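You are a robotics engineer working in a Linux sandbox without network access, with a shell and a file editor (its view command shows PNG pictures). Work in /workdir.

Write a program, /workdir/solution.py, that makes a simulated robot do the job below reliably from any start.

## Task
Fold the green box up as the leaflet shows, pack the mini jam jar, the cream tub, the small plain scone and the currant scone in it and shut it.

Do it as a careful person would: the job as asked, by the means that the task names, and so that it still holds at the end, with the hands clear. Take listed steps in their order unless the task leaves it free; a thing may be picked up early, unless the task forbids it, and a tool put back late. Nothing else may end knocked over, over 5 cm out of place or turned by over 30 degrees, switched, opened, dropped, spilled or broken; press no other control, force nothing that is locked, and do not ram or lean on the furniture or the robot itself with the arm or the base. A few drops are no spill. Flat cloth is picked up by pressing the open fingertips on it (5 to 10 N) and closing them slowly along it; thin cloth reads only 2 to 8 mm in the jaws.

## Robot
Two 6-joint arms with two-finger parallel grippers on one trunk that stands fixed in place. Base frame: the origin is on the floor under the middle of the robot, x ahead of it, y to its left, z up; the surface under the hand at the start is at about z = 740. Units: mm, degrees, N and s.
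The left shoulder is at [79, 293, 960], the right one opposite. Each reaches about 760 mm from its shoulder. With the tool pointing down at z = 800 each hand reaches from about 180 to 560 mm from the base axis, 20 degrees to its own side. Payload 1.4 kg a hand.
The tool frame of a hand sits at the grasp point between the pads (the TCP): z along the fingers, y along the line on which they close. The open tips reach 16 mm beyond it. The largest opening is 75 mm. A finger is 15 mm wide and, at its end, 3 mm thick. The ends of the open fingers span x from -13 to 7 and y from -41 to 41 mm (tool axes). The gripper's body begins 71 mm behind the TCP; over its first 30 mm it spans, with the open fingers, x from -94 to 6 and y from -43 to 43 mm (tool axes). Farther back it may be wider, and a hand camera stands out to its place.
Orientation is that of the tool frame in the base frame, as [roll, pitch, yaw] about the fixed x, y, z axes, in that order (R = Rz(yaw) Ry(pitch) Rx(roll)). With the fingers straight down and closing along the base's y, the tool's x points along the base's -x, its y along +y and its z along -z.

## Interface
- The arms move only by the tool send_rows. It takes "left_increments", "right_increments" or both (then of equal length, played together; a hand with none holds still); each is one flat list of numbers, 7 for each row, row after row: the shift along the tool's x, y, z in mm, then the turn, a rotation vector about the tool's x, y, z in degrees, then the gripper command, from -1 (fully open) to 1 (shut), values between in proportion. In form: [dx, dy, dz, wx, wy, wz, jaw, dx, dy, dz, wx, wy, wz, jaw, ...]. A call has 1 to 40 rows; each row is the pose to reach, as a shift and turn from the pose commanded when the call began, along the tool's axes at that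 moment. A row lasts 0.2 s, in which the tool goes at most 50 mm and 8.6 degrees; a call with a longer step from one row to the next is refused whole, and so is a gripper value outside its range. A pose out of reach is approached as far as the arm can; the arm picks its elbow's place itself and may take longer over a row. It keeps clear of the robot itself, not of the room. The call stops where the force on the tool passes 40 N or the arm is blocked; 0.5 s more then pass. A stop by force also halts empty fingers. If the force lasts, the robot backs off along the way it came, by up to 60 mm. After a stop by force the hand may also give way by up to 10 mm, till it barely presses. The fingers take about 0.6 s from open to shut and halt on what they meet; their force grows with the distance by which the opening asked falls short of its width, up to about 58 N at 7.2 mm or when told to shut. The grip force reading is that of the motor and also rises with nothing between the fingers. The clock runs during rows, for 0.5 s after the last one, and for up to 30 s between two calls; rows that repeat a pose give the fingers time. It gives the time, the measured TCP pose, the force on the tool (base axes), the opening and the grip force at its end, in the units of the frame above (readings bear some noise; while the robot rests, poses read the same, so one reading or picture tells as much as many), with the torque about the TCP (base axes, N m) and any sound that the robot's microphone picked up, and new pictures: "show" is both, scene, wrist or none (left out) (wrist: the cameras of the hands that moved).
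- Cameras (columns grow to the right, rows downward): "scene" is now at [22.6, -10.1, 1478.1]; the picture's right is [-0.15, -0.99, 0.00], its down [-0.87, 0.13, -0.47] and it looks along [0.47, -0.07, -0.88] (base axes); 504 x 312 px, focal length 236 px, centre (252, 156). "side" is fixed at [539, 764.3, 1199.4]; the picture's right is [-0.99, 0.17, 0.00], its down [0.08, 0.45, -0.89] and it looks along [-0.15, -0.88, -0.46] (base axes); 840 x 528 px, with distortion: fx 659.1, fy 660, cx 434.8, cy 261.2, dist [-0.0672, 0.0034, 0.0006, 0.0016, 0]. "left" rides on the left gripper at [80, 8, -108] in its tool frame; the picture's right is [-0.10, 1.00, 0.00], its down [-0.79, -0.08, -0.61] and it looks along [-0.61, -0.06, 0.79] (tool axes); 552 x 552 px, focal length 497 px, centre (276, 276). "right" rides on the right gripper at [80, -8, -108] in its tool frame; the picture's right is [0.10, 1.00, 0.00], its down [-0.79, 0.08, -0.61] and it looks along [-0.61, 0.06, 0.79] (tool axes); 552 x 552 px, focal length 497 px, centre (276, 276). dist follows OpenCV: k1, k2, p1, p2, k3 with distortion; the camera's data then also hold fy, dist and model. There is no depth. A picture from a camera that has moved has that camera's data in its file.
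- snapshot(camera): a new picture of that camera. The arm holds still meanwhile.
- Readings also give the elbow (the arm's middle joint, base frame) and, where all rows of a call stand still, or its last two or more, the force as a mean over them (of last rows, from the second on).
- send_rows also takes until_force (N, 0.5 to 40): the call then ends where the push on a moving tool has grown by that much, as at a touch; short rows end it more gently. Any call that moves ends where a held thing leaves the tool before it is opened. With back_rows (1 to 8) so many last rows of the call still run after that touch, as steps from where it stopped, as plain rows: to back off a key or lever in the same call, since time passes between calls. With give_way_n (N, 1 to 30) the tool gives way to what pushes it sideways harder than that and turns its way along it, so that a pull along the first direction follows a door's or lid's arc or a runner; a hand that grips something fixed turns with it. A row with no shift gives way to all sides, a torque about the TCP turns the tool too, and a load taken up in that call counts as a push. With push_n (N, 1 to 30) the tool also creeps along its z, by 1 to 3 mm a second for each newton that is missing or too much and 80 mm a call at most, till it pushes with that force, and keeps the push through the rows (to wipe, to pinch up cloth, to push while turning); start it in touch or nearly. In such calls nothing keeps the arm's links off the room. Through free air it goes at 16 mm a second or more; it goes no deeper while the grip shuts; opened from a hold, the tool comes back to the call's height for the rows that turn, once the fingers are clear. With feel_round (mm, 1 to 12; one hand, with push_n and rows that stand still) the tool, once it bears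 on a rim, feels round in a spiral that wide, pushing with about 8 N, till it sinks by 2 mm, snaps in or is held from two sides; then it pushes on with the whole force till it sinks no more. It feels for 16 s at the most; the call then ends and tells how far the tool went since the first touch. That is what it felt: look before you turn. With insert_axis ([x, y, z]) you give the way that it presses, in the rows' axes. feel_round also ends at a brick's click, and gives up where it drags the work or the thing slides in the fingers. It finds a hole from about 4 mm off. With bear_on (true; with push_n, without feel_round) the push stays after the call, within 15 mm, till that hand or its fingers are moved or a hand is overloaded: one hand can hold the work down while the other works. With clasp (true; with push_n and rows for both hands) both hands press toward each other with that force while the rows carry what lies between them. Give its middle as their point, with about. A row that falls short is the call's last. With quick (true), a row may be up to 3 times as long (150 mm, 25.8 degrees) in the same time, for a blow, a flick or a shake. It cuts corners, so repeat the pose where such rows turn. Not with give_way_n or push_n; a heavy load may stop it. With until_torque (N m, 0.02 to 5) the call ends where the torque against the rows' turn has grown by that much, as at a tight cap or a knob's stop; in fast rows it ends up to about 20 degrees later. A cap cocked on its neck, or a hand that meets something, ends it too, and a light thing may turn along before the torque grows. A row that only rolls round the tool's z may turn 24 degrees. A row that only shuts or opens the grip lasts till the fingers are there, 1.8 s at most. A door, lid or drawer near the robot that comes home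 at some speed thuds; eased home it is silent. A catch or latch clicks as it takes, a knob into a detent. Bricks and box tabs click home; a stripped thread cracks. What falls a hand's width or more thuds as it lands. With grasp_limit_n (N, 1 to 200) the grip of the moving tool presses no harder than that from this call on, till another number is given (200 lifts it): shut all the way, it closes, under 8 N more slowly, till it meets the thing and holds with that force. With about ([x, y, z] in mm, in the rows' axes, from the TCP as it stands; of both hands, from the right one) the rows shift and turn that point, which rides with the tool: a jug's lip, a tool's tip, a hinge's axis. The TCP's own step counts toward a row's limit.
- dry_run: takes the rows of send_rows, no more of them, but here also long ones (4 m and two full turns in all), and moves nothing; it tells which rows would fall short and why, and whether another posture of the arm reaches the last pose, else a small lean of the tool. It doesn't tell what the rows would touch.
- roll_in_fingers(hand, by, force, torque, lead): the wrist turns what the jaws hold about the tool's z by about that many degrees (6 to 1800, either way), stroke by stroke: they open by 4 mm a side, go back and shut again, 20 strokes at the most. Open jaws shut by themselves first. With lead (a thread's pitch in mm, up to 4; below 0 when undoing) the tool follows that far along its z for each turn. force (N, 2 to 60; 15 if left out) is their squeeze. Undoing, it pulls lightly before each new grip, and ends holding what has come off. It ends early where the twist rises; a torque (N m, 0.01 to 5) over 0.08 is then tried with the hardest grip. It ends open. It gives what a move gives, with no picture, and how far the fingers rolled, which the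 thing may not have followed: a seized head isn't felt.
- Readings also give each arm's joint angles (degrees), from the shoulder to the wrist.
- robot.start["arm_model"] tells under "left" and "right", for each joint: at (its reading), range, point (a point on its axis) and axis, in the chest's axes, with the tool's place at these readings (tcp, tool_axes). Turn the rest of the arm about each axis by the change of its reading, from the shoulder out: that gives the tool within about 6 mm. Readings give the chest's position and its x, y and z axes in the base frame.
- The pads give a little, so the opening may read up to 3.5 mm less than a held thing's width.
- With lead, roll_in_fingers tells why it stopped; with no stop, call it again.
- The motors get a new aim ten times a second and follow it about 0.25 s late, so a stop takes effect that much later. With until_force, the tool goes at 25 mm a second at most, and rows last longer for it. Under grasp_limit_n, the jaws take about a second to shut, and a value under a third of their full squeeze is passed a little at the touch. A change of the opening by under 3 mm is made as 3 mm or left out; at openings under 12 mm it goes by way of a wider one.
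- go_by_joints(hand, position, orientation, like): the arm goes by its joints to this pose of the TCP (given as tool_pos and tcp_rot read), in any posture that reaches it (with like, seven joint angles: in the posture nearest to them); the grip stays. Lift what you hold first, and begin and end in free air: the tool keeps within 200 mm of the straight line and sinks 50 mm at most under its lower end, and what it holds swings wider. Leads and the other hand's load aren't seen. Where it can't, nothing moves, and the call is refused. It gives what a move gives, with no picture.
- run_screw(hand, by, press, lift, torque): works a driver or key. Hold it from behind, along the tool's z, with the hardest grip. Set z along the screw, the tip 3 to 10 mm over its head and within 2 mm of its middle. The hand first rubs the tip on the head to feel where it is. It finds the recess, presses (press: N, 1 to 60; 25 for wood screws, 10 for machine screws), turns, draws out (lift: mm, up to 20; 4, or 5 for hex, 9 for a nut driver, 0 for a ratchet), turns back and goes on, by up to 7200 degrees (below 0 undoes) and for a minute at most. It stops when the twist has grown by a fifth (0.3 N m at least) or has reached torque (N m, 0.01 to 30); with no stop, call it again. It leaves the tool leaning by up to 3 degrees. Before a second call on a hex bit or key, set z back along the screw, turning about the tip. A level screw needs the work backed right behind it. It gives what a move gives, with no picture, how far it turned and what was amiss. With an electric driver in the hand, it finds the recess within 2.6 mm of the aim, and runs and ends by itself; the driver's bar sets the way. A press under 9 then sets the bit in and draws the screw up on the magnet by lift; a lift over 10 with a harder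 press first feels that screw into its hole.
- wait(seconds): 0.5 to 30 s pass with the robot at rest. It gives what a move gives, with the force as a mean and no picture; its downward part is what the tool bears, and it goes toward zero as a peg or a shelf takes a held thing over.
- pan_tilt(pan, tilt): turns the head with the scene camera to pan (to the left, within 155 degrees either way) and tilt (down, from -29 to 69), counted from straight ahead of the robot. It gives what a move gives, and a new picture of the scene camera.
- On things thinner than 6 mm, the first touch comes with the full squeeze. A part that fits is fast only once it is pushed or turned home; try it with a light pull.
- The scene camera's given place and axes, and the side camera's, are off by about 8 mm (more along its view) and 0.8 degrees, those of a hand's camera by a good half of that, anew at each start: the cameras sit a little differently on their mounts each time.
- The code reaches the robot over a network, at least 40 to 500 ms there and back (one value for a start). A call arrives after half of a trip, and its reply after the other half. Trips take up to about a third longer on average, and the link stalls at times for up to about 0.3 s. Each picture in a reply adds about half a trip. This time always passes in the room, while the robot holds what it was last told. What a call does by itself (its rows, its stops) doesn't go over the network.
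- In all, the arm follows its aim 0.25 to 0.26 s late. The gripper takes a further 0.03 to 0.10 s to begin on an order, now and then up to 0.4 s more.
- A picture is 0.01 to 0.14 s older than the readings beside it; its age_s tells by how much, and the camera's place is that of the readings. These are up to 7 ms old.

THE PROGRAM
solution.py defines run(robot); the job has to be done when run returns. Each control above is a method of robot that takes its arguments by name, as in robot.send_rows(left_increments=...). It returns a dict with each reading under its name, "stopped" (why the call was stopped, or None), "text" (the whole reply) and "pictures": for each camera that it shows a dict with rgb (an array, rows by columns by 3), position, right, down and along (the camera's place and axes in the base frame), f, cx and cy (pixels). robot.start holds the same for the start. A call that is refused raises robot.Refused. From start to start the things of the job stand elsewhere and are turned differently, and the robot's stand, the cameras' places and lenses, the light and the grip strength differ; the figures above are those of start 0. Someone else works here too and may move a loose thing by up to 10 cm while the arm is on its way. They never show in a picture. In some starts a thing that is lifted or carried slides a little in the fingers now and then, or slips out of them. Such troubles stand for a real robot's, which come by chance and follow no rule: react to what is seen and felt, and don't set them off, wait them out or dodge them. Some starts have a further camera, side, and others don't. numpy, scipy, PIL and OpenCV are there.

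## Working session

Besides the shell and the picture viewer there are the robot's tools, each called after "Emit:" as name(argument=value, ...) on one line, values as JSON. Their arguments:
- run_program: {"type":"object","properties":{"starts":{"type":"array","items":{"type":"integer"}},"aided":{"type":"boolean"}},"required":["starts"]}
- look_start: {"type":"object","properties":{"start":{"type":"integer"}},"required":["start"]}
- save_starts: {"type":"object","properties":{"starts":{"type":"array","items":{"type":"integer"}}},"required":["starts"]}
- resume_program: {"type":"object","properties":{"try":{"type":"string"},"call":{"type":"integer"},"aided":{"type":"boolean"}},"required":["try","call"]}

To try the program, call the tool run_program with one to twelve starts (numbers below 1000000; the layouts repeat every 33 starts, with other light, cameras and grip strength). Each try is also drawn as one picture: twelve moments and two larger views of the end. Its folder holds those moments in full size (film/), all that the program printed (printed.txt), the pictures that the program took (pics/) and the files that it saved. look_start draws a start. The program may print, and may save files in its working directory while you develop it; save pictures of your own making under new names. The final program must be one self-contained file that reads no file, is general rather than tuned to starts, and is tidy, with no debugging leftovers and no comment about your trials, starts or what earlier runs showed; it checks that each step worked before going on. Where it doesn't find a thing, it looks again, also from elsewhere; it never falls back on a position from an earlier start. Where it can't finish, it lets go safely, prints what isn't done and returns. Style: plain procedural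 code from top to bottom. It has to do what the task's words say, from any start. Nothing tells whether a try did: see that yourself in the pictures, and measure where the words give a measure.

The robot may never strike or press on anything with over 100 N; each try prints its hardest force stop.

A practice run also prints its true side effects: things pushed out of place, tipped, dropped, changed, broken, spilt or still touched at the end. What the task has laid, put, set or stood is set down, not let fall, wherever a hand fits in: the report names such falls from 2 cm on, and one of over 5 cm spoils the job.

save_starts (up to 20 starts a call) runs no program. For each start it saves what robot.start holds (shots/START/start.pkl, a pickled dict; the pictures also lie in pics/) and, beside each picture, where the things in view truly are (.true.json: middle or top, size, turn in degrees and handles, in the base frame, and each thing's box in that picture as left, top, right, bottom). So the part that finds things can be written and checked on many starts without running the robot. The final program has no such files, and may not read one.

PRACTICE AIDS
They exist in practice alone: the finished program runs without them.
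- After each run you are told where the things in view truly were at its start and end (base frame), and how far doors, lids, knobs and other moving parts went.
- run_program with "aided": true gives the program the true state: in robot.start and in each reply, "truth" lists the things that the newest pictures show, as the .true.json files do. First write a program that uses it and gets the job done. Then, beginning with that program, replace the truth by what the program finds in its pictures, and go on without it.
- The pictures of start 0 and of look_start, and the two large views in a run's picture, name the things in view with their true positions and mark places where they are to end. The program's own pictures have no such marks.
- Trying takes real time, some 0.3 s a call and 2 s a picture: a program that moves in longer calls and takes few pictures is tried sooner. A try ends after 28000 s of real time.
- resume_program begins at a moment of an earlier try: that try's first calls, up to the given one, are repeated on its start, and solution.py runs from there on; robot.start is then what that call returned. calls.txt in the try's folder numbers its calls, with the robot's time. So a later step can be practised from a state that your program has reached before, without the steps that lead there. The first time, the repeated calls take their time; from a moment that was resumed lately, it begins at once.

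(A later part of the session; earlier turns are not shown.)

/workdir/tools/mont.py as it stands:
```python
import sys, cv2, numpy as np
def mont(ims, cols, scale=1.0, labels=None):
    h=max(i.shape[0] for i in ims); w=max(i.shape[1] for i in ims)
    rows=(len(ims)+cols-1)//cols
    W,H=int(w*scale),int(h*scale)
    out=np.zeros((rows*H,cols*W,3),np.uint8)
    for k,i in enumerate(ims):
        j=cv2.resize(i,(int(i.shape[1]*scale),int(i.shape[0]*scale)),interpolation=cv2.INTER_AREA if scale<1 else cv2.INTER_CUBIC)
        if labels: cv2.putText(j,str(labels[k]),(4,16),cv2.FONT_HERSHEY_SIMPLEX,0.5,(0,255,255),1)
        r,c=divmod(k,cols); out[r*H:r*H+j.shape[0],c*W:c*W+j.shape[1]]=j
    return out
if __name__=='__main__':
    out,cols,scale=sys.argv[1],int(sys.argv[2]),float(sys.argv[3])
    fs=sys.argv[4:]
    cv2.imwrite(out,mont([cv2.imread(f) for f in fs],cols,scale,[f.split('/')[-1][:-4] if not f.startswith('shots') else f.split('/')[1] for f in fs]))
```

```bash
cd /workdir; python3 - <<'E'
import json,glob,pickle
for s in list(range(20,33))+[34,44]:
    T={}
    for f in glob.glob(f'/workdir/shots/{s}/pics/*.true.json'):
        for t in json.load(open(f))['things']: T[t['name']]=t
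    b=T['green box']
    print(s,'box',b['centre'][:3],b['yaw'],'|',*[f"{n[:5]}{T[n]['centre']}" for n in ['mini jam jar','cream tub','small plain scone','currant scone'] if n in T])
for s in [11,1,9]:
    T={}
    for f in glob.glob(f'/workdir/shots/{s}/pics/*.true.json'):
        for t in json.load(open(f))['things']: T[t['name']]=t
    print(s,*[f"{n[:5]}{T[n]['centre']}" for n in ['mini jam jar','cream tub','small plain scone','currant scone'] if n in T])
for s in range(33):
    st=pickle.load(open(f'shots/{s}/start.pkl','rb'))
    print(s,st['left_tool_pos'],st['left_tcp_rot'],st['right_tool_pos'],st['right_tcp_rot'],st['head pan, tilt'],st['chest position'],'side' in st['pictures'], st['pictures']['scene']['position'],st['pictures']['scene']['f'],st['pictures']['left']['f'])
E
python3 tools/mont.py view/a.png 4 0.8 shots/{12,13,14,15,16,17,18,19,20,21,22,23,24,25,26,27,28,29,30,31,32,34,44}/pics/000_scene.png
```

```text
20 box [299.0, 128.0, 741.0] -89.0 | mini [521.0, -304.0, 761.0] cream[485.0, -123.0, 757.0] small[552.0, 321.0, 758.0] curra[481.0, 414.0, 758.0]
21 box [354.0, -98.0, 741.0] -66.0 | mini [296.0, -387.0, 761.0] cream[484.0, -531.0, 757.0] small[545.0, 112.0, 758.0] curra[364.0, 230.0, 758.0]
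22 box [401.0, 99.0, 741.0] -122.0 | mini [558.0, -284.0, 761.0] cream[392.0, -247.0, 757.0] small[406.0, 359.0, 758.0] curra[661.0, 426.0, 758.0]
23 box [444.0, 213.0, 742.0] -59.0 | mini [505.0, -182.0, 761.0] cream[433.0, -154.0, 757.0] small[620.0, 322.0, 761.0] curra[627.0, 425.0, 761.0]
24 box [396.0, -3.0, 741.0] -83.0 | mini [533.0, -450.0, 761.0] cream[476.0, -316.0, 757.0] small[584.0, 181.0, 760.0] curra[527.0, 287.0, 758.0]
25 box [390.0, 30.0, 741.0] -89.0 | mini [422.0, -294.0, 761.0] cream[518.0, -263.0, 757.0] small[592.0, 225.0, 758.0] curra[330.0, 327.0, 758.0]
26 box [457.0, 42.0, 741.0] -96.0 | mini [290.0, -259.0, 761.0] cream[424.0, -299.0, 757.0] small[603.0, 259.0, 758.0] curra[299.0, 279.0, 758.0]
27 box [416.0, 23.0, 741.0] -81.0 | mini [575.0, -191.0, 761.0] cream[491.0, -281.0, 757.0] small[697.0, 355.0, 758.0] curra[683.0, 260.0, 758.0]
28 box [444.0, 16.0, 741.0] -100.0 | mini [551.0, -327.0, 761.0] cream[473.0, -338.0, 757.0] small[501.0, 325.0, 758.0] curra[647.0, 267.0, 758.0]
29 box [471.0, 192.0, 742.0] -47.0 | mini [352.0, -271.0, 761.0] cream[219.0, 62.0, 757.0] small[273.0, 431.0, 758.0] curra[447.0, 449.0, 758.0]
30 box [410.0, 76.0, 741.0] -123.0 | mini [512.0, -274.0, 761.0] cream[630.0, -213.0, 757.0] small[700.0, 181.0, 758.0] curra[569.0, 355.0, 758.0]
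31 box [346.0, 54.0, 741.0] -60.0 | mini [538.0, -256.0, 761.0] cream[445.0, -400.0, 757.0] small[571.0, 214.0, 761.0] curra[382.0, 332.0, 758.0]
32 box [301.0, -2.0, 741.0] -52.0 | mini [311.0, -241.0, 761.0] cream[502.0, -240.0, 757.0] small[474.0, 366.0, 758.0] curra[373.0, 301.0, 758.0]
34 box [499.0, 203.0, 742.0] 135.0 | mini [411.0, -196.0, 761.0] cream[520.0, -319.0, 757.0] small[421.0, 407.0, 758.0] curra[651.0, 391.0, 758.0]
44 box [327.0, -141.0, 742.0] -129.0 | mini [515.0, -304.0, 764.0] cream[368.0, -336.0, 760.0] small[402.0, 213.0, 758.0] curra[385.0, 293.0, 758.0]
11 mini [515.0, -304.0, 764.0] cream[368.0, -336.0, 760.0] small[402.0, 213.0, 758.0] curra[385.0, 293.0, 758.0]
1 mini [411.0, -196.0, 761.0] cream[520.0, -319.0, 757.0] small[421.0, 407.0, 758.0] curra[651.0, 391.0, 758.0]
9 mini [497.0, -440.0, 761.0] cream[461.0, -287.0, 757.0] small[526.0, 155.0, 761.0] curra[483.0, 289.0, 758.0]
0 [358.8, 171.1, 954.4] [180.0, 1.2, 179.9] [350.4, -180.8, 951.5] [179.4, 0.2, -179.8] [-8.4, 61.9] [-0.1, 0.0, 960.0] True [  22.6  -10.1 1478.1] 236.5 496.6
1 [322.4, 228.6, 955.9] [179.5, -0.1, 180.0] [323.5, -82.0, 956.3] [-180.0, 0.1, -179.7] [0.8, 57.6] [0.1, 0.0, 960.0] True [2.9000e+01 1.0000e+00 1.4836e+03] 236.1 496.6
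2 [267.0, 52.4, 957.3] [-179.4, -0.1, 179.7] [338.5, -200.5, 956.0] [179.5, -0.2, -179.9] [-6.8, 50.0] [0.1, 0.1, 960.0] True [  37.1   -9.8 1494.1] 198.8 496.6
3 [241.6, 597.9, 953.1] [179.5, 0.6, -179.8] [303.8, -388.5, 948.7] [-179.4, -0.5, 179.7] [11.5, 65.5] [0.1, -0.1, 959.9] True [  17.1   12.8 1473.9] 226.3 496.6
4 [298.1, 556.4, 952.1] [179.4, 0.3, -179.8] [318.9, -86.3, 952.4] [-179.9, -0.8, -179.8] [-7.5, 66.1] [0.0, 0.1, 960.2] True [  17.1   -8.3 1473.3] 239.6 496.6
5 [268.0, 453.5, 1000.4] [179.3, 0.0, -179.6] [257.4, -472.6, 1010.2] [-179.1, -0.3, -179.9] [-12.3, 52.1] [-0.0, 0.1, 960.0] True [  33.6  -17.4 1491.1] 255.3 496.6
6 [343.6, 197.3, 951.7] [179.8, 0.5, 179.9] [255.2, -100.1, 1004.2] [-179.8, 0.4, -179.7] [2.3, 60.2] [0.0, 0.1, 959.9] True [  25.5    2.9 1480.2] 200.8 496.6
7 [341.6, 195.3, 972.9] [-179.4, 0.0, 179.8] [346.4, -493.1, 952.2] [-178.9, 0.2, 179.8] [11.6, 52.8] [0.2, -0.0, 960.1] True [  33.1   16.3 1490.2] 213.9 496.6
8 [270.8, 455.8, 995.9] [179.2, -0.5, -179.9] [362.1, -157.8, 951.6] [179.4, 0.2, -179.9] [-11.6, 64.4] [0.3, 0.1, 960.0] True [  18.6  -13.3 1475.2] 187.8 496.6
9 [308.7, 126.0, 952.2] [-179.3, 0.2, 179.8] [308.1, -126.1, 951.7] [179.4, 0.0, -179.7] [-11.8, 60.8] [0.1, -0.0, 960.3] True [  23.3  -14.5 1479.5] 189.7 496.6
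10 [234.6, 497.8, 970.7] [179.1, -0.3, -179.7] [324.2, -78.8, 952.3] [179.6, 0.2, -179.6] [-6.2, 68.8] [-0.1, -0.1, 959.9] True [  13.4   -6.4 1470.4] 186.8 496.6
11 [269.9, 36.6, 953.0] [-179.4, 0.0, 179.7] [274.5, -574.1, 952.1] [-179.1, -0.2, 179.7] [-0.5, 57.3] [0.1, -0.1, 959.8] True [ 2.940e+01 -7.000e-01  1.484e+03] 246.9 496.6
12 [268.0, 60.1, 977.0] [-179.9, 0.5, 179.8] [318.6, -231.6, 996.2] [179.5, 0.0, -179.9] [-8.2, 62.3] [-0.0, -0.0, 960.1] True [  22.2   -9.9 1477.6] 225.8 496.6
13 [360.5, 156.5, 951.2] [-179.6, -0.1, 179.8] [267.8, -456.7, 1018.3] [-178.9, -0.1, 179.9] [6.7, 56.8] [-0.0, -0.0, 959.7] True [  29.5    8.8 1484.7] 187.4 496.6
14 [262.6, 80.2, 1003.6] [-179.9, 0.5, 179.9] [249.4, -483.0, 974.6] [-179.9, -0.1, 179.9] [-6.3, 59.8] [-0.2, 0.0, 960.1] True [  25.8   -7.9 1480.8] 226.6 496.6
15 [342.0, 200.8, 951.6] [179.6, 0.4, -180.0] [320.2, -95.7, 951.6] [-179.6, 0.3, -179.7] [9.7, 59.8] [-0.1, 0.0, 960.0] True [  25.2   12.1 1480.8] 220.8 496.6
16 [358.4, 476.7, 951.3] [179.0, 0.4, -179.8] [237.5, -496.2, 1002.7] [-179.8, 0.4, 179.7] [-20.3, 64.1] [-0.1, 0.2, 959.9] True [  16.3  -23.1 1475.6] 220.4 496.6
17 [292.0, 161.4, 1011.5] [-179.6, -0.1, -180.0] [265.0, -69.9, 998.8] [180.0, 0.5, -179.8] [-2.3, 59.5] [-0.0, -0.1, 960.2] True [  26.5   -2.9 1481.1] 205.8 496.6
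18 [294.5, 163.9, 990.0] [-179.9, 1.3, 179.8] [321.9, -91.9, 951.7] [-180.0, 0.4, -179.6] [13.2, 56.7] [-0.1, 0.0, 959.9] True [  28.1   17.4 1484.8] 254.0 496.6
19 [253.1, 474.7, 980.1] [179.2, -0.4, -179.8] [339.4, -509.5, 951.8] [-178.9, 0.3, 179.8] [4.8, 63.9] [-0.1, 0.1, 960.0] True [  20.4    5.6 1475.8] 207.4 496.6
20 [268.5, 581.4, 952.8] [178.9, -0.2, -179.7] [293.5, -414.0, 949.4] [-179.5, -0.9, 179.9] [1.9, 55.1] [0.1, 0.1, 960.0] True [  32.     2.7 1486.9] 258.0 496.6
21 [269.2, 36.5, 952.9] [-179.2, -0.1, 179.8] [328.8, -267.6, 1004.5] [-179.7, 0.2, -179.8] [-3.2, 53.8] [-0.1, 0.0, 960.2] True [  33.4   -4.4 1488.7] 202.2 496.6
22 [285.8, 567.5, 952.5] [178.9, -0.1, -179.7] [256.4, -85.2, 982.8] [-179.5, -1.0, -179.8] [11.1, 57.0] [-0.0, 0.2, 960.0] True [  28.4   14.6 1484.4] 211.9 496.6
23 [334.1, 287.1, 952.2] [-179.4, 0.4, 179.9] [273.7, -14.1, 951.4] [-179.8, 0.5, -179.6] [-0.4, 60.5] [-0.0, -0.2, 960.1] True [ 2.5300e+01 -5.0000e-01  1.4799e+03] 189.0 496.6
24 [278.6, 441.8, 992.2] [179.7, 0.4, 180.0] [295.7, -153.3, 1023.1] [179.4, -0.1, -179.8] [-4.4, 57.9] [-0.1, -0.0, 960.1] True [  28.4   -5.6 1483.3] 229.0 496.6
25 [343.1, 197.9, 951.3] [179.7, 0.3, -180.0] [255.6, -98.4, 1019.9] [-179.9, 0.3, -179.7] [1.3, 58.9] [0.2, 0.0, 960.1] True [  27.3    1.7 1481.9] 224.1 496.6
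26 [303.4, 142.3, 1022.6] [179.9, 0.5, 179.8] [307.0, -131.4, 980.7] [179.6, 0.1, -180.0] [-8.7, 62.5] [0.1, 0.0, 960.0] True [  21.8  -10.3 1477.3] 245.1 496.6
27 [254.7, 474.5, 1001.4] [179.5, 0.1, -179.9] [272.2, -451.1, 1017.8] [-179.1, 0.0, -180.0] [9.7, 59.6] [-0.0, -0.0, 959.9] True [  25.4   12.1 1481. ] 213.6 496.6
28 [313.6, 110.4, 952.5] [-179.3, 0.0, 179.6] [319.1, -103.4, 952.0] [179.9, 0.8, -179.7] [9.1, 54.4] [0.1, -0.0, 960.0] True [  31.8   12.5 1487.8] 204.7 496.6
29 [276.0, 335.4, 955.7] [179.7, -1.1, 179.3] [272.4, 8.7, 957.4] [179.5, 0.0, -179.6] [7.6, 63.9] [0.1, 0.1, 960.1] True [  20.1    8.8 1475.8] 205.9 496.6
30 [339.3, 208.7, 950.9] [179.6, 0.8, -179.9] [326.0, -78.7, 951.9] [179.9, 0.7, -179.8] [8.3, 57.4] [0.1, 0.0, 960.0] True [  28.4   10.9 1483.9] 231.0 496.6
31 [345.8, 189.3, 952.1] [-179.2, 0.2, 179.8] [309.5, -125.0, 952.1] [179.2, 0.4, -179.7] [-3.6, 62.3] [0.2, -0.2, 959.8] True [  22.6   -4.3 1477.6] 207.7 496.6
32 [309.1, 122.1, 987.6] [-179.4, -0.1, 179.7] [262.8, -78.7, 998.1] [-180.0, 0.5, -179.8] [2.0, 65.1] [0.1, 0.0, 959.9] True [  19.     2.3 1474.5] 242.0 496.6
```

View /workdir/view/a.png

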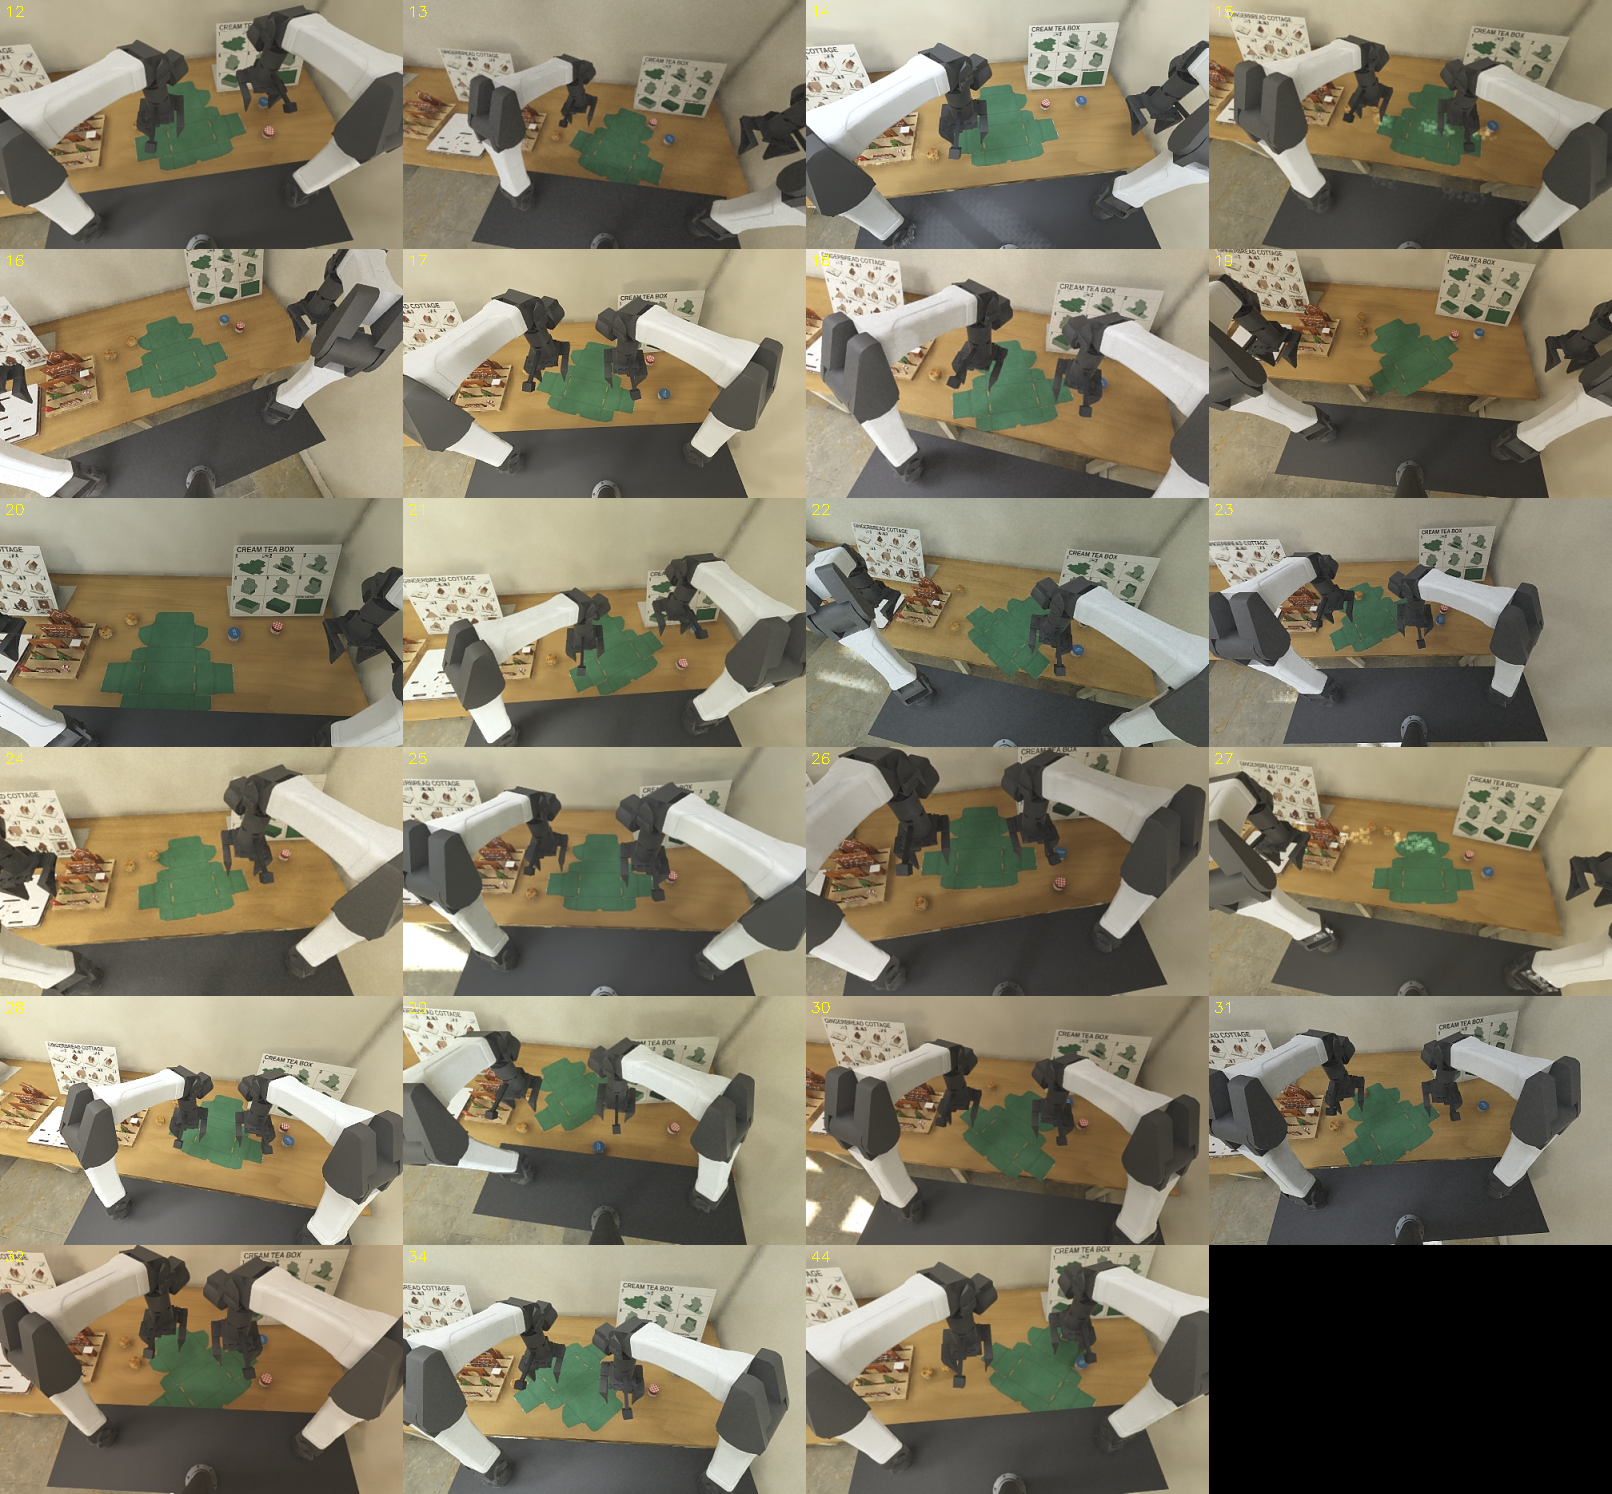

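```bash
cd /workdir; python3 - <<'E'
import pickle, numpy as np
st=pickle.load(open('shots/3/start.pkl','rb'))
c=st['pictures']['scene']
def bp(u,v,z=740):
    d=np.array(c['along'])+(u-c['cx'])/c['f']*np.array(c['right'])+(v-c['cy'])/c['f']*np.array(c['down'])
    p=np.array(c['position']); return (p+d*(z-p[2])/d[2]).round()
print(bp(301,402-312),bp(414,432-312),bp(325,317-312,950),bp(464,340-312,950))
import json
for s in (3,5,20,27):
    T={}
    import glob
    for f in glob.glob(f'/workdir/shots/{s}/pics/*.true.json'):
        for t in json.load(open(f))['things']: T[t['name']]=t
    if s in (3,20):
      for n,t in T.items():
        if n.startswith('green'): print(s,n,{k:v for k,v in t.items() if k not in('name','box')})
E
cat > solution.py <<'E'
import numpy as np
from scipy.spatial.transform import Rotation as Rot
def run(robot):
    st=robot.start
    for pos,rpy in [([420,-230,930],[180,-35,180]),([480,-230,900],[180,-30,180]),([480,-300,900],[180,-30,180]),([480,-160,900],[180,-30,180])]:
        try:
            r=robot.go_by_joints(hand='right',position=pos,orientation=rpy)
            print(r['text'])
            r=robot.snapshot(camera='right')
            print(r['text'])
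        except robot.Refused as e:
            print('refused',e)
E
python3 -c "
from scipy.spatial.transform import Rotation as R
print(R.from_euler('xyz',[180,-35,180],degrees=True).as_matrix().round(2))
print(R.from_euler('xyz',[180,35,180],degrees=True).as_matrix().round(2))"
```

```text
[677. -58. 740.] [ 618. -500.  740.] [898. -80. 950.] [ 868. -555.  950.]
3 green box {'centre': [367.0, 187.0, 741.0], 'size': [206.0, 123.0, 3.0], 'yaw': -85.0, 'tilt': 0, 'foot_top_z': [740.0, 743.0]}
3 green box inside {'top': [371.0, 187.0, 743.0], 'size': [162.0, 96.0], 'yaw': -85.0}
3 green box left inner wall {'centre': [350.0, 395.0, 741.0], 'handles': [[348.0, 420.0, 741.0]], 'moves': 'turns', 'axis': [1.0, 0.08, 0.0], 'pivot': [353.0, 363.0, 741.0], 'now': 0.0, 'shut_open': [90.0, 0.0]}
20 green box {'centre': [299.0, 128.0, 741.0], 'size': [206.0, 123.0, 3.0], 'yaw': -89.0, 'tilt': 0, 'foot_top_z': [740.0, 743.0]}
20 green box inside {'top': [303.0, 128.0, 743.0], 'size': [162.0, 96.0], 'yaw': -89.0}
[[-0.82  0.   -0.57]
 [ 0.    1.    0.  ]
 [ 0.57  0.   -0.82]]
[[-0.82  0.    0.57]
 [ 0.    1.    0.  ]
 [-0.57  0.   -0.82]]
```

```bash
cd /workdir; cat > solution.py <<'E'
import numpy as np
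from scipy.spatial.transform import Rotation as Rot
def run(robot):
    st=robot.start
    r=robot.pan_tilt(pan=-20,tilt=45)
    for pos,rpy in [([450,-280,960],[180,10,180]),([560,-200,960],[180,10,180]),([560,-280,960],[180,10,180]),([560,-360,960],[180,10,180]),([540,-200,880],[180,10,180]),([540,-280,880],[180,10,180]),([540,-360,880],[180,10,180])]:
        try:
            r=robot.go_by_joints(hand='right',position=pos,orientation=rpy)
            print(r['text'])
            r=robot.snapshot(camera='right')
        except robot.Refused as e:
            print('refused',e)
E
```

```text
(no output)
```

Emit:
run_program(starts=[3], aided=true)

```text
start 3: the program ran to its end; ended at 9 s after 12 calls; force stops 0; side effects: none; picture: runs/003_start3/film.png
truly, at the start (base frame, mm): green box middle [367.0, 187.0, 741.0], turned -85.0 degrees; mini jam jar middle [506.0, -106.0, 761.0], turned -11.0 degrees; green box inside top [371.0, 187.0, 743.0], turned -85.0 degrees; cream tub middle [505.0, -225.0, 757.0], turned -126.0 degrees; small plain scone middle [498.0, 451.0, 758.0], turned -72.0 degrees; currant scone middle [601.0, 431.0, 758.0], turned 138.0 degrees; striped candy cane middle [349.0, 534.0, 786.0], turned -90.0 degrees; gingerbread fence middle [349.0, 618.0, 770.0], turned -90.0 degrees; pointed fir biscuit middle [399.0, 572.0, 791.0], turned -90.0 degrees; red door biscuit middle [349.0, 701.0, 777.0], turned -90.0 degrees; flat-topped fir biscuit middle [399.0, 668.0, 785.0], turned -90.0 degrees; gingerbread chimney middle [449.0, 537.0, 784.0], turned -90.0 degrees; gingerbread side wall middle [449.0, 651.0, 784.0], turned -90.0 degrees; slotted biscuit stand middle [449.0, 620.0, 751.0], turned -90.0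 degrees; gingerbread roof panel middle [499.0, 620.0, 798.0], turned -90.0 degrees; green box left inner wall middle [350.0, 395.0, 741.0], turned to 0.0 degrees (shut 90.0, open 0.0)
truly, at the end (base frame, mm): green box middle [367.0, 187.0, 741.0], turned -85.0 degrees; mini jam jar middle [506.0, -106.0, 761.0], turned -11.0 degrees; green box inside top [371.0, 187.0, 743.0], turned -85.0 degrees; cream tub middle [505.0, -225.0, 757.0], turned -126.0 degrees; small plain scone middle [498.0, 451.0, 758.0], turned -72.0 degrees; currant scone middle [601.0, 431.0, 758.0], turned 138.0 degrees; striped candy cane middle [349.0, 534.0, 786.0], turned -90.0 degrees; gingerbread fence middle [349.0, 618.0, 770.0], turned -90.0 degrees; leaflet middle [729.0, -263.0, 873.0], turned -98.0 degrees; pointed fir biscuit middle [399.0, 572.0, 791.0], turned -90.0 degrees; red door biscuit middle [349.0, 701.0, 777.0], turned -90.0 degrees; flat-topped fir biscuit middle [399.0, 668.0, 785.0], turned -90.0 degrees; gingerbread chimney middle [449.0, 537.0, 784.0], turned -90.0 degrees; gingerbread side wall middle [449.0, 651.0, 784.0], turned -90.0 degrees; slotted biscuit stand middle [449.0, 620.0, 751.0], turned -90.0 degrees; gingerbread roof panel middle [499.0, 620.0, 798.0], turned -90.0 degrees
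truly, parts that move: green box left inner wall turns from 90 (shut) to 0 (open) degrees: 0 at the start, 0 to 0 on the way, 0 at the end; green box right inner wall turns from 90 (shut) to 0 (open) degrees: 0 at the start, 0 to 0 on the way, 0 at the end
right_grasp_force: 0.0
right_joint angles: [2.7, 26.3, 0.0, 75.1, 68.2, 90.6, 2.5]
right_elbow: [197.0, -293.1, 1196.7]
chest position: [0.1, -0.1, 959.9]
chest axes: [[1.0, 0.0001, 0.0], [-0.0001, 1.0, 0.0], [0.0, 0.0, 1.0]]
head pan, tilt: [-20.0, 45.1]
refused it found no way there; nothing moved
refused it found no way there; nothing moved
refused it found no way there; nothing moved
clock: 5.4
left_tool_pos: [241.6, 597.9, 953.0]
left_tcp_rot: [179.5, 0.6, -179.8]
left_force: [-0.2, -0.3, 0.4]
left_moment: [-0.02, -0.01, 0.0]
left_finger_gap: 75.0
left_grasp_force: 0.0
left_joint angles: [-53.0, 21.9, 0.0, 84.5, 72.9, 89.8, -52.8]
left_elbow: [131.1, 394.0, 1204.9]
right_tool_pos: [539.8, -200.4, 882.8]
right_tcp_rot: [179.7, 10.3, -179.7]
right_force: [-7.2, -1.1, -1.3]
right_moment: [0.03, -0.03, 0.06]
right_finger_gap: 75.0
right_grasp_force: 0.0
right_joint angles: [11.3, 55.9, 0.0, 43.6, 70.4, 91.6, 10.8]
right_elbow: [294.1, -253.0, 1108.0]
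chest position: [0.1, -0.1, 959.9]
chest axes: [[1.0, 0.0, 0.0], [0.0, 1.0, 0.0], [0.0, 0.0, 1.0]]
head pan, tilt: [-20.0, 45.1]
clock: 6.8
left_tool_pos: [241.9, 597.8, 953.1]
left_tcp_rot: [179.5, 0.6, -179.9]
left_force: [0.5, -0.2, -0.7]
left_moment: [0.03, -0.03, -0.01]
left_finger_gap: 75.0
left_grasp_force: 0.1
left_joint angles: [-52.9, 21.9, 0.0, 84.5, 72.9, 89.8, -52.8]
left_elbow: [131.1, 394.0, 1204.9]
right_tool_pos: [538.1, -281.5, 868.9]
right_tcp_rot: [-179.7, 8.6, 179.5]
right_force: [7.3, -1.1, -0.6]
right_moment: [-0.06, 0.03, -0.03]
right_finger_gap: 75.0
right_grasp_force: 0.1
right_joint angles: [2.2, 54.1, 0.0, 50.0, 67.3, 90.7, 2.7]
right_elbow: [293.9, -290.8, 1115.1]
chest position: [0.1, -0.1, 959.9]
chest axes: [[1.0, 0.0, 0.0], [0.0, 1.0, 0.0], [0.0, 0.0, 1.0]]
head pan, tilt: [-20.0, 45.1]
clock: 8.3
left_tool_pos: [241.8, 597.9, 953.1]
left_tcp_rot: [179.5, 0.6, -179.8]
left_force: [-0.1, -0.3, -0.8]
left_moment: [0.0, 0.0, -0.01]
left_finger_gap: 75.0
left_grasp_force: 0.1
left_joint angles: [-53.0, 21.9, 0.0, 84.5, 72.9, 89.8, -52.8]
left_elbow: [131.1, 394.0, 1204.9]
right_tool_pos: [539.3, -361.6, 874.6]
right_tcp_rot: [-179.7, 9.6, 179.4]
right_force: [-3.2, 0.0, -1.1]
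right_moment: [-0.02, -0.07, -0.07]
right_finger_gap: 75.0
right_grasp_force: 0.1
right_joint angles: [-7.0, 54.1, 0.0, 48.6, 67.6, 89.2, -6.4]
right_elbow: [291.9, -329.1, 1115.0]
chest position: [0.1, -0.1, 959.9]
chest axes: [[1.0, 0.0, 0.0], [0.0, 1.0, 0.0], [0.0, 0.0, 1.0]]
head pan, tilt: [-20.0, 45.1]
```

```bash
cd /workdir; ls runs/003_start3 runs/003_start3/pics runs/003_start3/film; cat runs/003_start3/calls.txt; python3 tools/mont.py view/a.png 2 1.4 runs/003_start3/pics/*_right.png
```

```text
runs/003_start3:
calls.txt
film
film.png
pics
printed.txt
solution.py

runs/003_start3/film:
00_0s.png
01_0s.png
02_2s.png
03_2s.png
04_2s.png
05_2s.png
06_7s.png
07_7s.png
08_7s.png
09_7s.png
10_9s.png
11_9s.png

runs/003_start3/pics:
000_left.json
000_left.png
000_right.json
000_right.png
000_scene.json
000_scene.png
000_side.json
000_side.png
001_scene.json
001_scene.png
003_right.json
003_right.png
008_right.json
008_right.png
011_right.json
011_right.png
013_right.json
013_right.png
1 1.6 s pan_tilt
2 3.0 s go_by_joints
3 3.2 s snapshot
4 5.4 s go_by_joints
5 5.7 s snapshot
6 6.8 s go_by_joints
7 7.1 s snapshot
8 8.3 s go_by_joints
9 8.5 s snapshot
```

View /workdir/view/a.png

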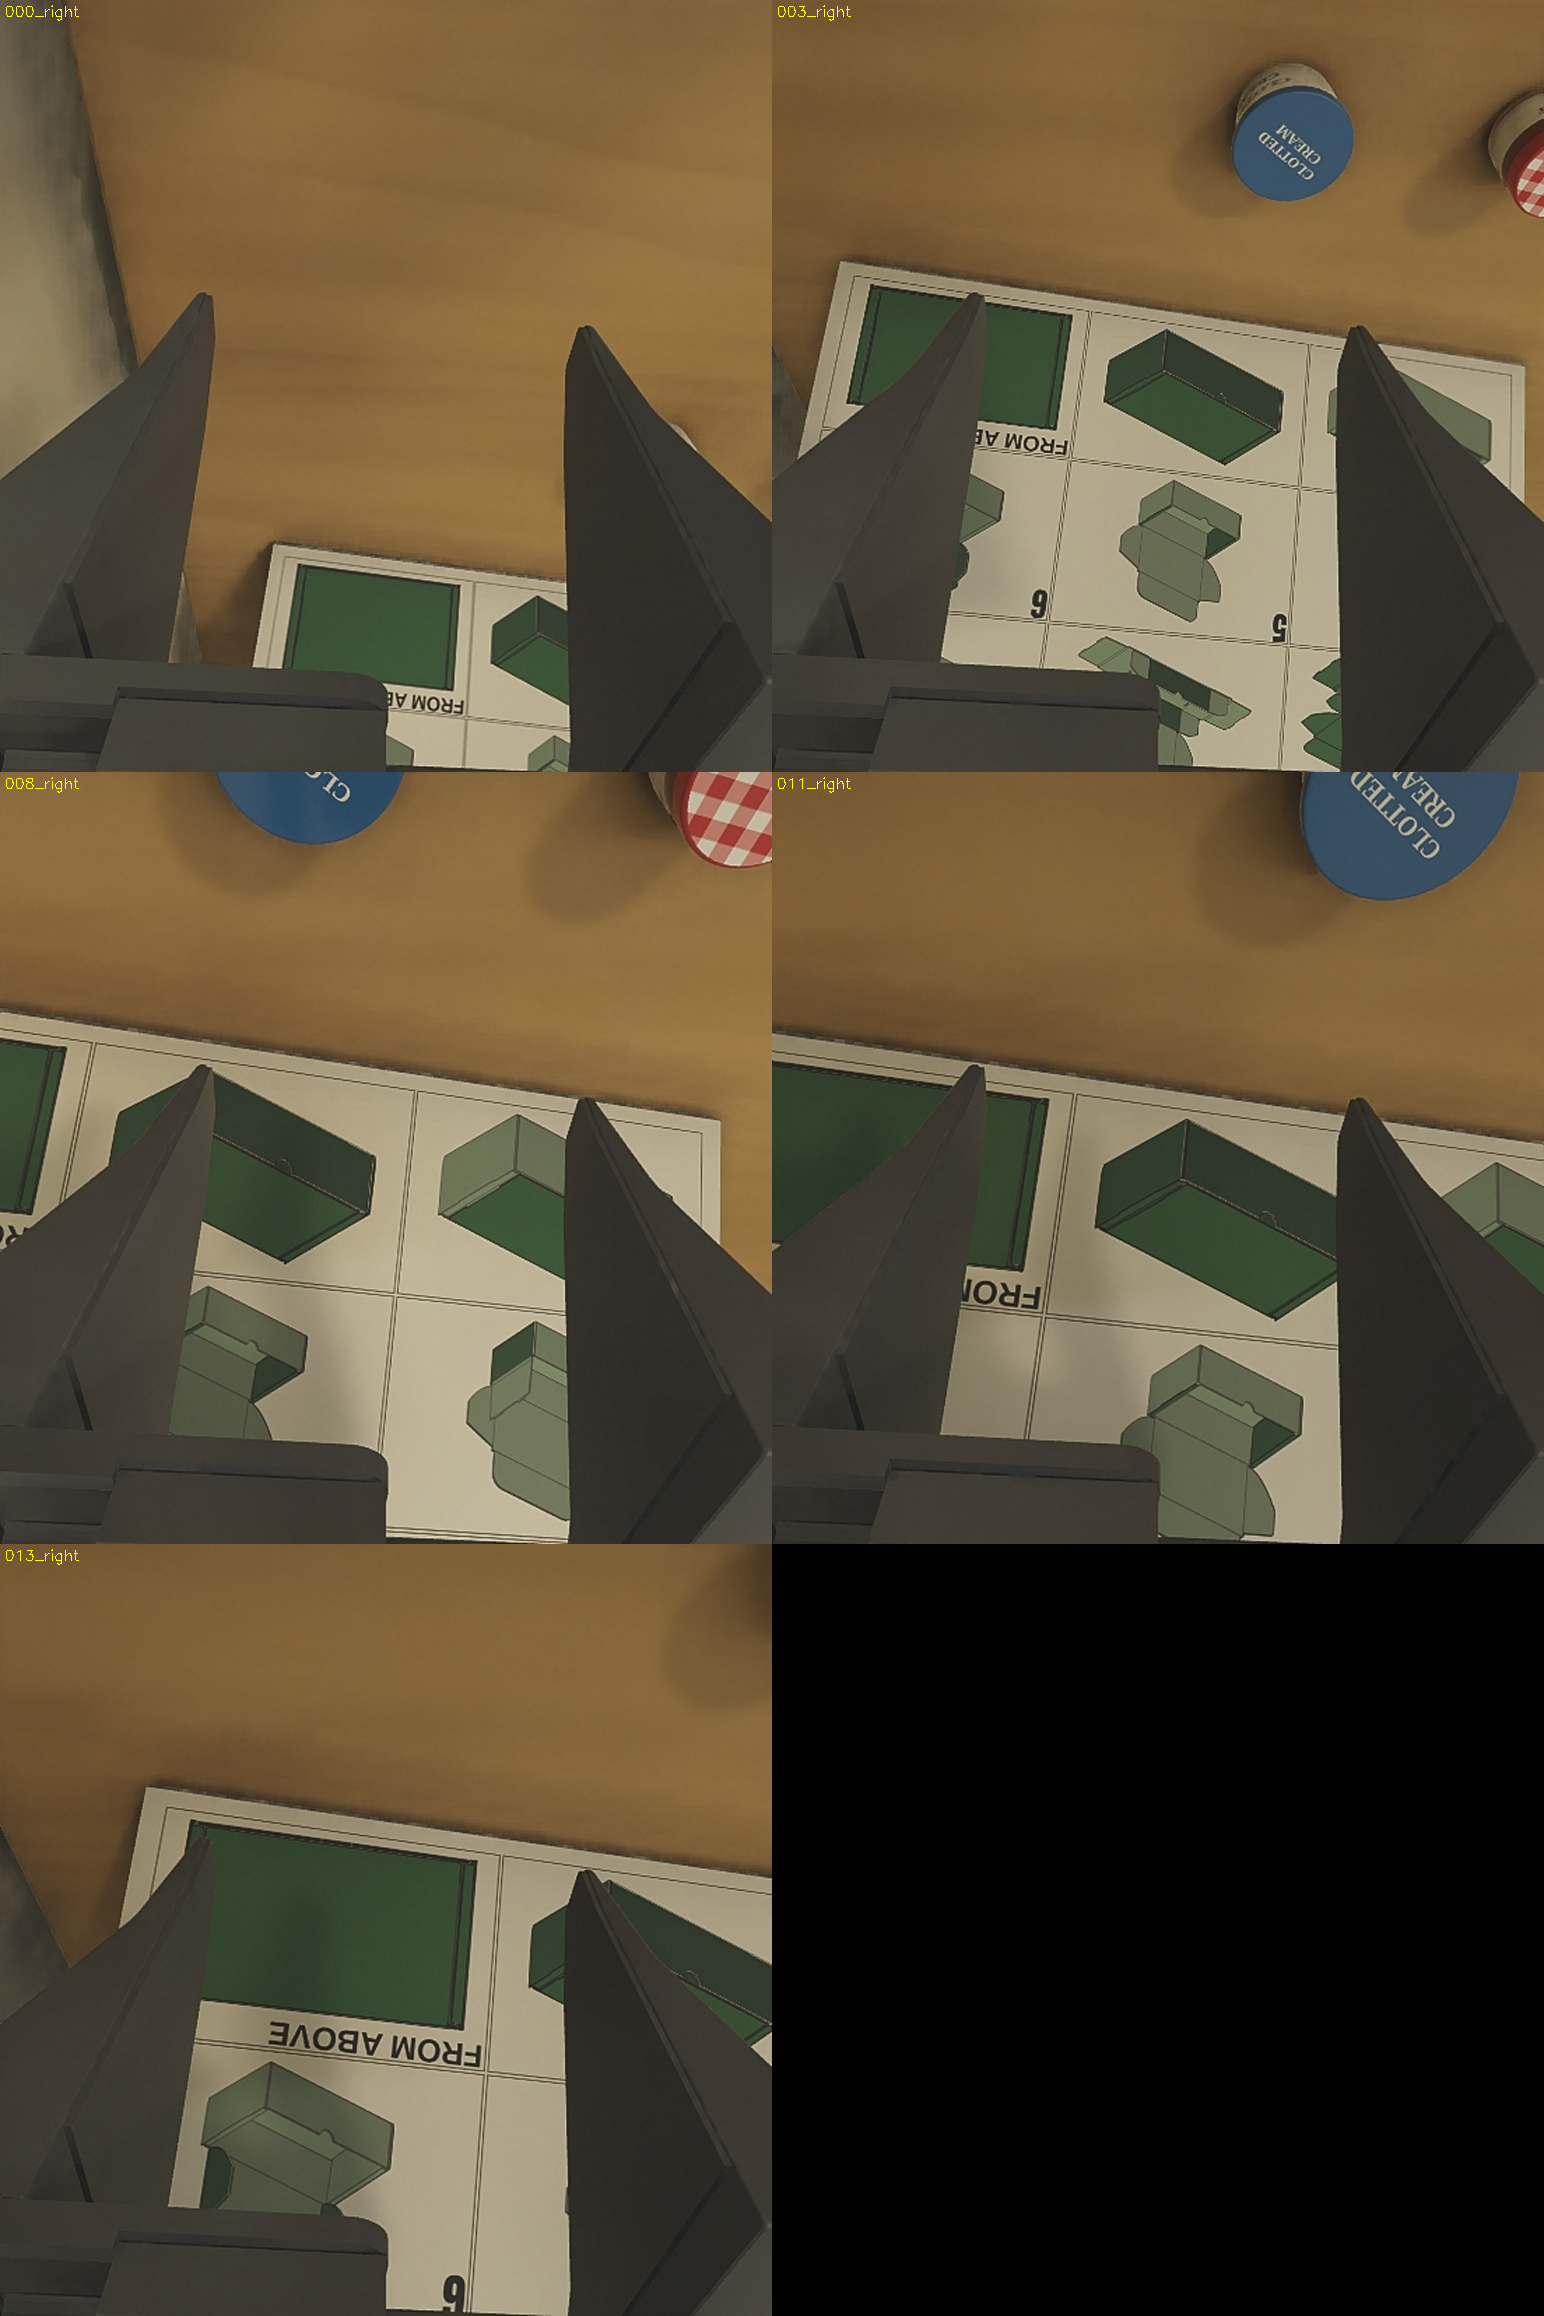

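```bash
cd /workdir; cat > solution.py <<'E'
import numpy as np
from scipy.spatial.transform import Rotation as Rot
def run(robot):
    st=robot.start
    for pos,rpy in [([500,-260,1000],[180,55,180]),([600,-150,1020],[180,55,180]),([600,-260,1020],[180,55,180]),([600,-370,1020],[180,55,180]),([580,-150,950],[180,50,180]),([580,-260,950],[180,50,180]),([580,-370,950],[180,50,180])]:
        try:
            r=robot.go_by_joints(hand='right',position=pos,orientation=rpy)
            r=robot.snapshot(camera='right')
        except robot.Refused as e:
            print('refused',e)
E
```

```text
(no output)
```

Emit:
run_program(starts=[3])

```text
start 3: the program ran to its end; ended at 11 s after 14 calls; force stops 0; side effects: none; picture: runs/004_start3/film.png
truly, at the start (base frame, mm): green box middle [367.0, 187.0, 741.0], turned -85.0 degrees; mini jam jar middle [506.0, -106.0, 761.0], turned -11.0 degrees; green box inside top [371.0, 187.0, 743.0], turned -85.0 degrees; cream tub middle [505.0, -225.0, 757.0], turned -126.0 degrees; small plain scone middle [498.0, 451.0, 758.0], turned -72.0 degrees; currant scone middle [601.0, 431.0, 758.0], turned 138.0 degrees; striped candy cane middle [349.0, 534.0, 786.0], turned -90.0 degrees; gingerbread fence middle [349.0, 618.0, 770.0], turned -90.0 degrees; pointed fir biscuit middle [399.0, 572.0, 791.0], turned -90.0 degrees; red door biscuit middle [349.0, 701.0, 777.0], turned -90.0 degrees; flat-topped fir biscuit middle [399.0, 668.0, 785.0], turned -90.0 degrees; gingerbread chimney middle [449.0, 537.0, 784.0], turned -90.0 degrees; gingerbread side wall middle [449.0, 651.0, 784.0], turned -90.0 degrees; slotted biscuit stand middle [449.0, 620.0, 751.0], turned -90.0 degrees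; gingerbread roof panel middle [499.0, 620.0, 798.0], turned -90.0 degrees; green box left inner wall middle [350.0, 395.0, 741.0], turned to 0.0 degrees (shut 90.0, open 0.0)
truly, at the end (base frame, mm): green box middle [367.0, 187.0, 741.0], turned -85.0 degrees; mini jam jar middle [506.0, -106.0, 761.0], turned -11.0 degrees; green box inside top [371.0, 187.0, 743.0], turned -85.0 degrees; cream tub middle [505.0, -225.0, 757.0], turned -126.0 degrees; small plain scone middle [498.0, 451.0, 758.0], turned -72.0 degrees; currant scone middle [601.0, 431.0, 758.0], turned 138.0 degrees; striped candy cane middle [349.0, 534.0, 786.0], turned -90.0 degrees; gingerbread fence middle [349.0, 618.0, 770.0], turned -90.0 degrees; leaflet middle [729.0, -263.0, 873.0], turned -98.0 degrees; pointed fir biscuit middle [399.0, 572.0, 791.0], turned -90.0 degrees; red door biscuit middle [349.0, 701.0, 777.0], turned -90.0 degrees; flat-topped fir biscuit middle [399.0, 668.0, 785.0], turned -90.0 degrees; gingerbread chimney middle [449.0, 537.0, 784.0], turned -90.0 degrees; gingerbread side wall middle [449.0, 651.0, 784.0], turned -90.0 degrees; slotted biscuit stand middle [449.0, 620.0, 751.0], turned -90.0 degrees; gingerbread roof panel middle [499.0, 620.0, 798.0], turned -90.0 degrees
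truly, parts that move: green box left inner wall turns from 90 (shut) to 0 (open) degrees: 0 at the start, 0 to 0 on the way, 0 at the end
```

```bash
cd /workdir; python3 - <<'E'
import cv2,glob,sys
sys.path.insert(0,'tools')
from mont import mont
fs=sorted(glob.glob('runs/004_start3/pics/*_right.png'))[1:]
ims=[cv2.rotate(cv2.imread(f),cv2.ROTATE_180)[130:] for f in fs]
cv2.imwrite('view/a.png',mont(ims,3,1.0))
E
```

```text
(no output)
```

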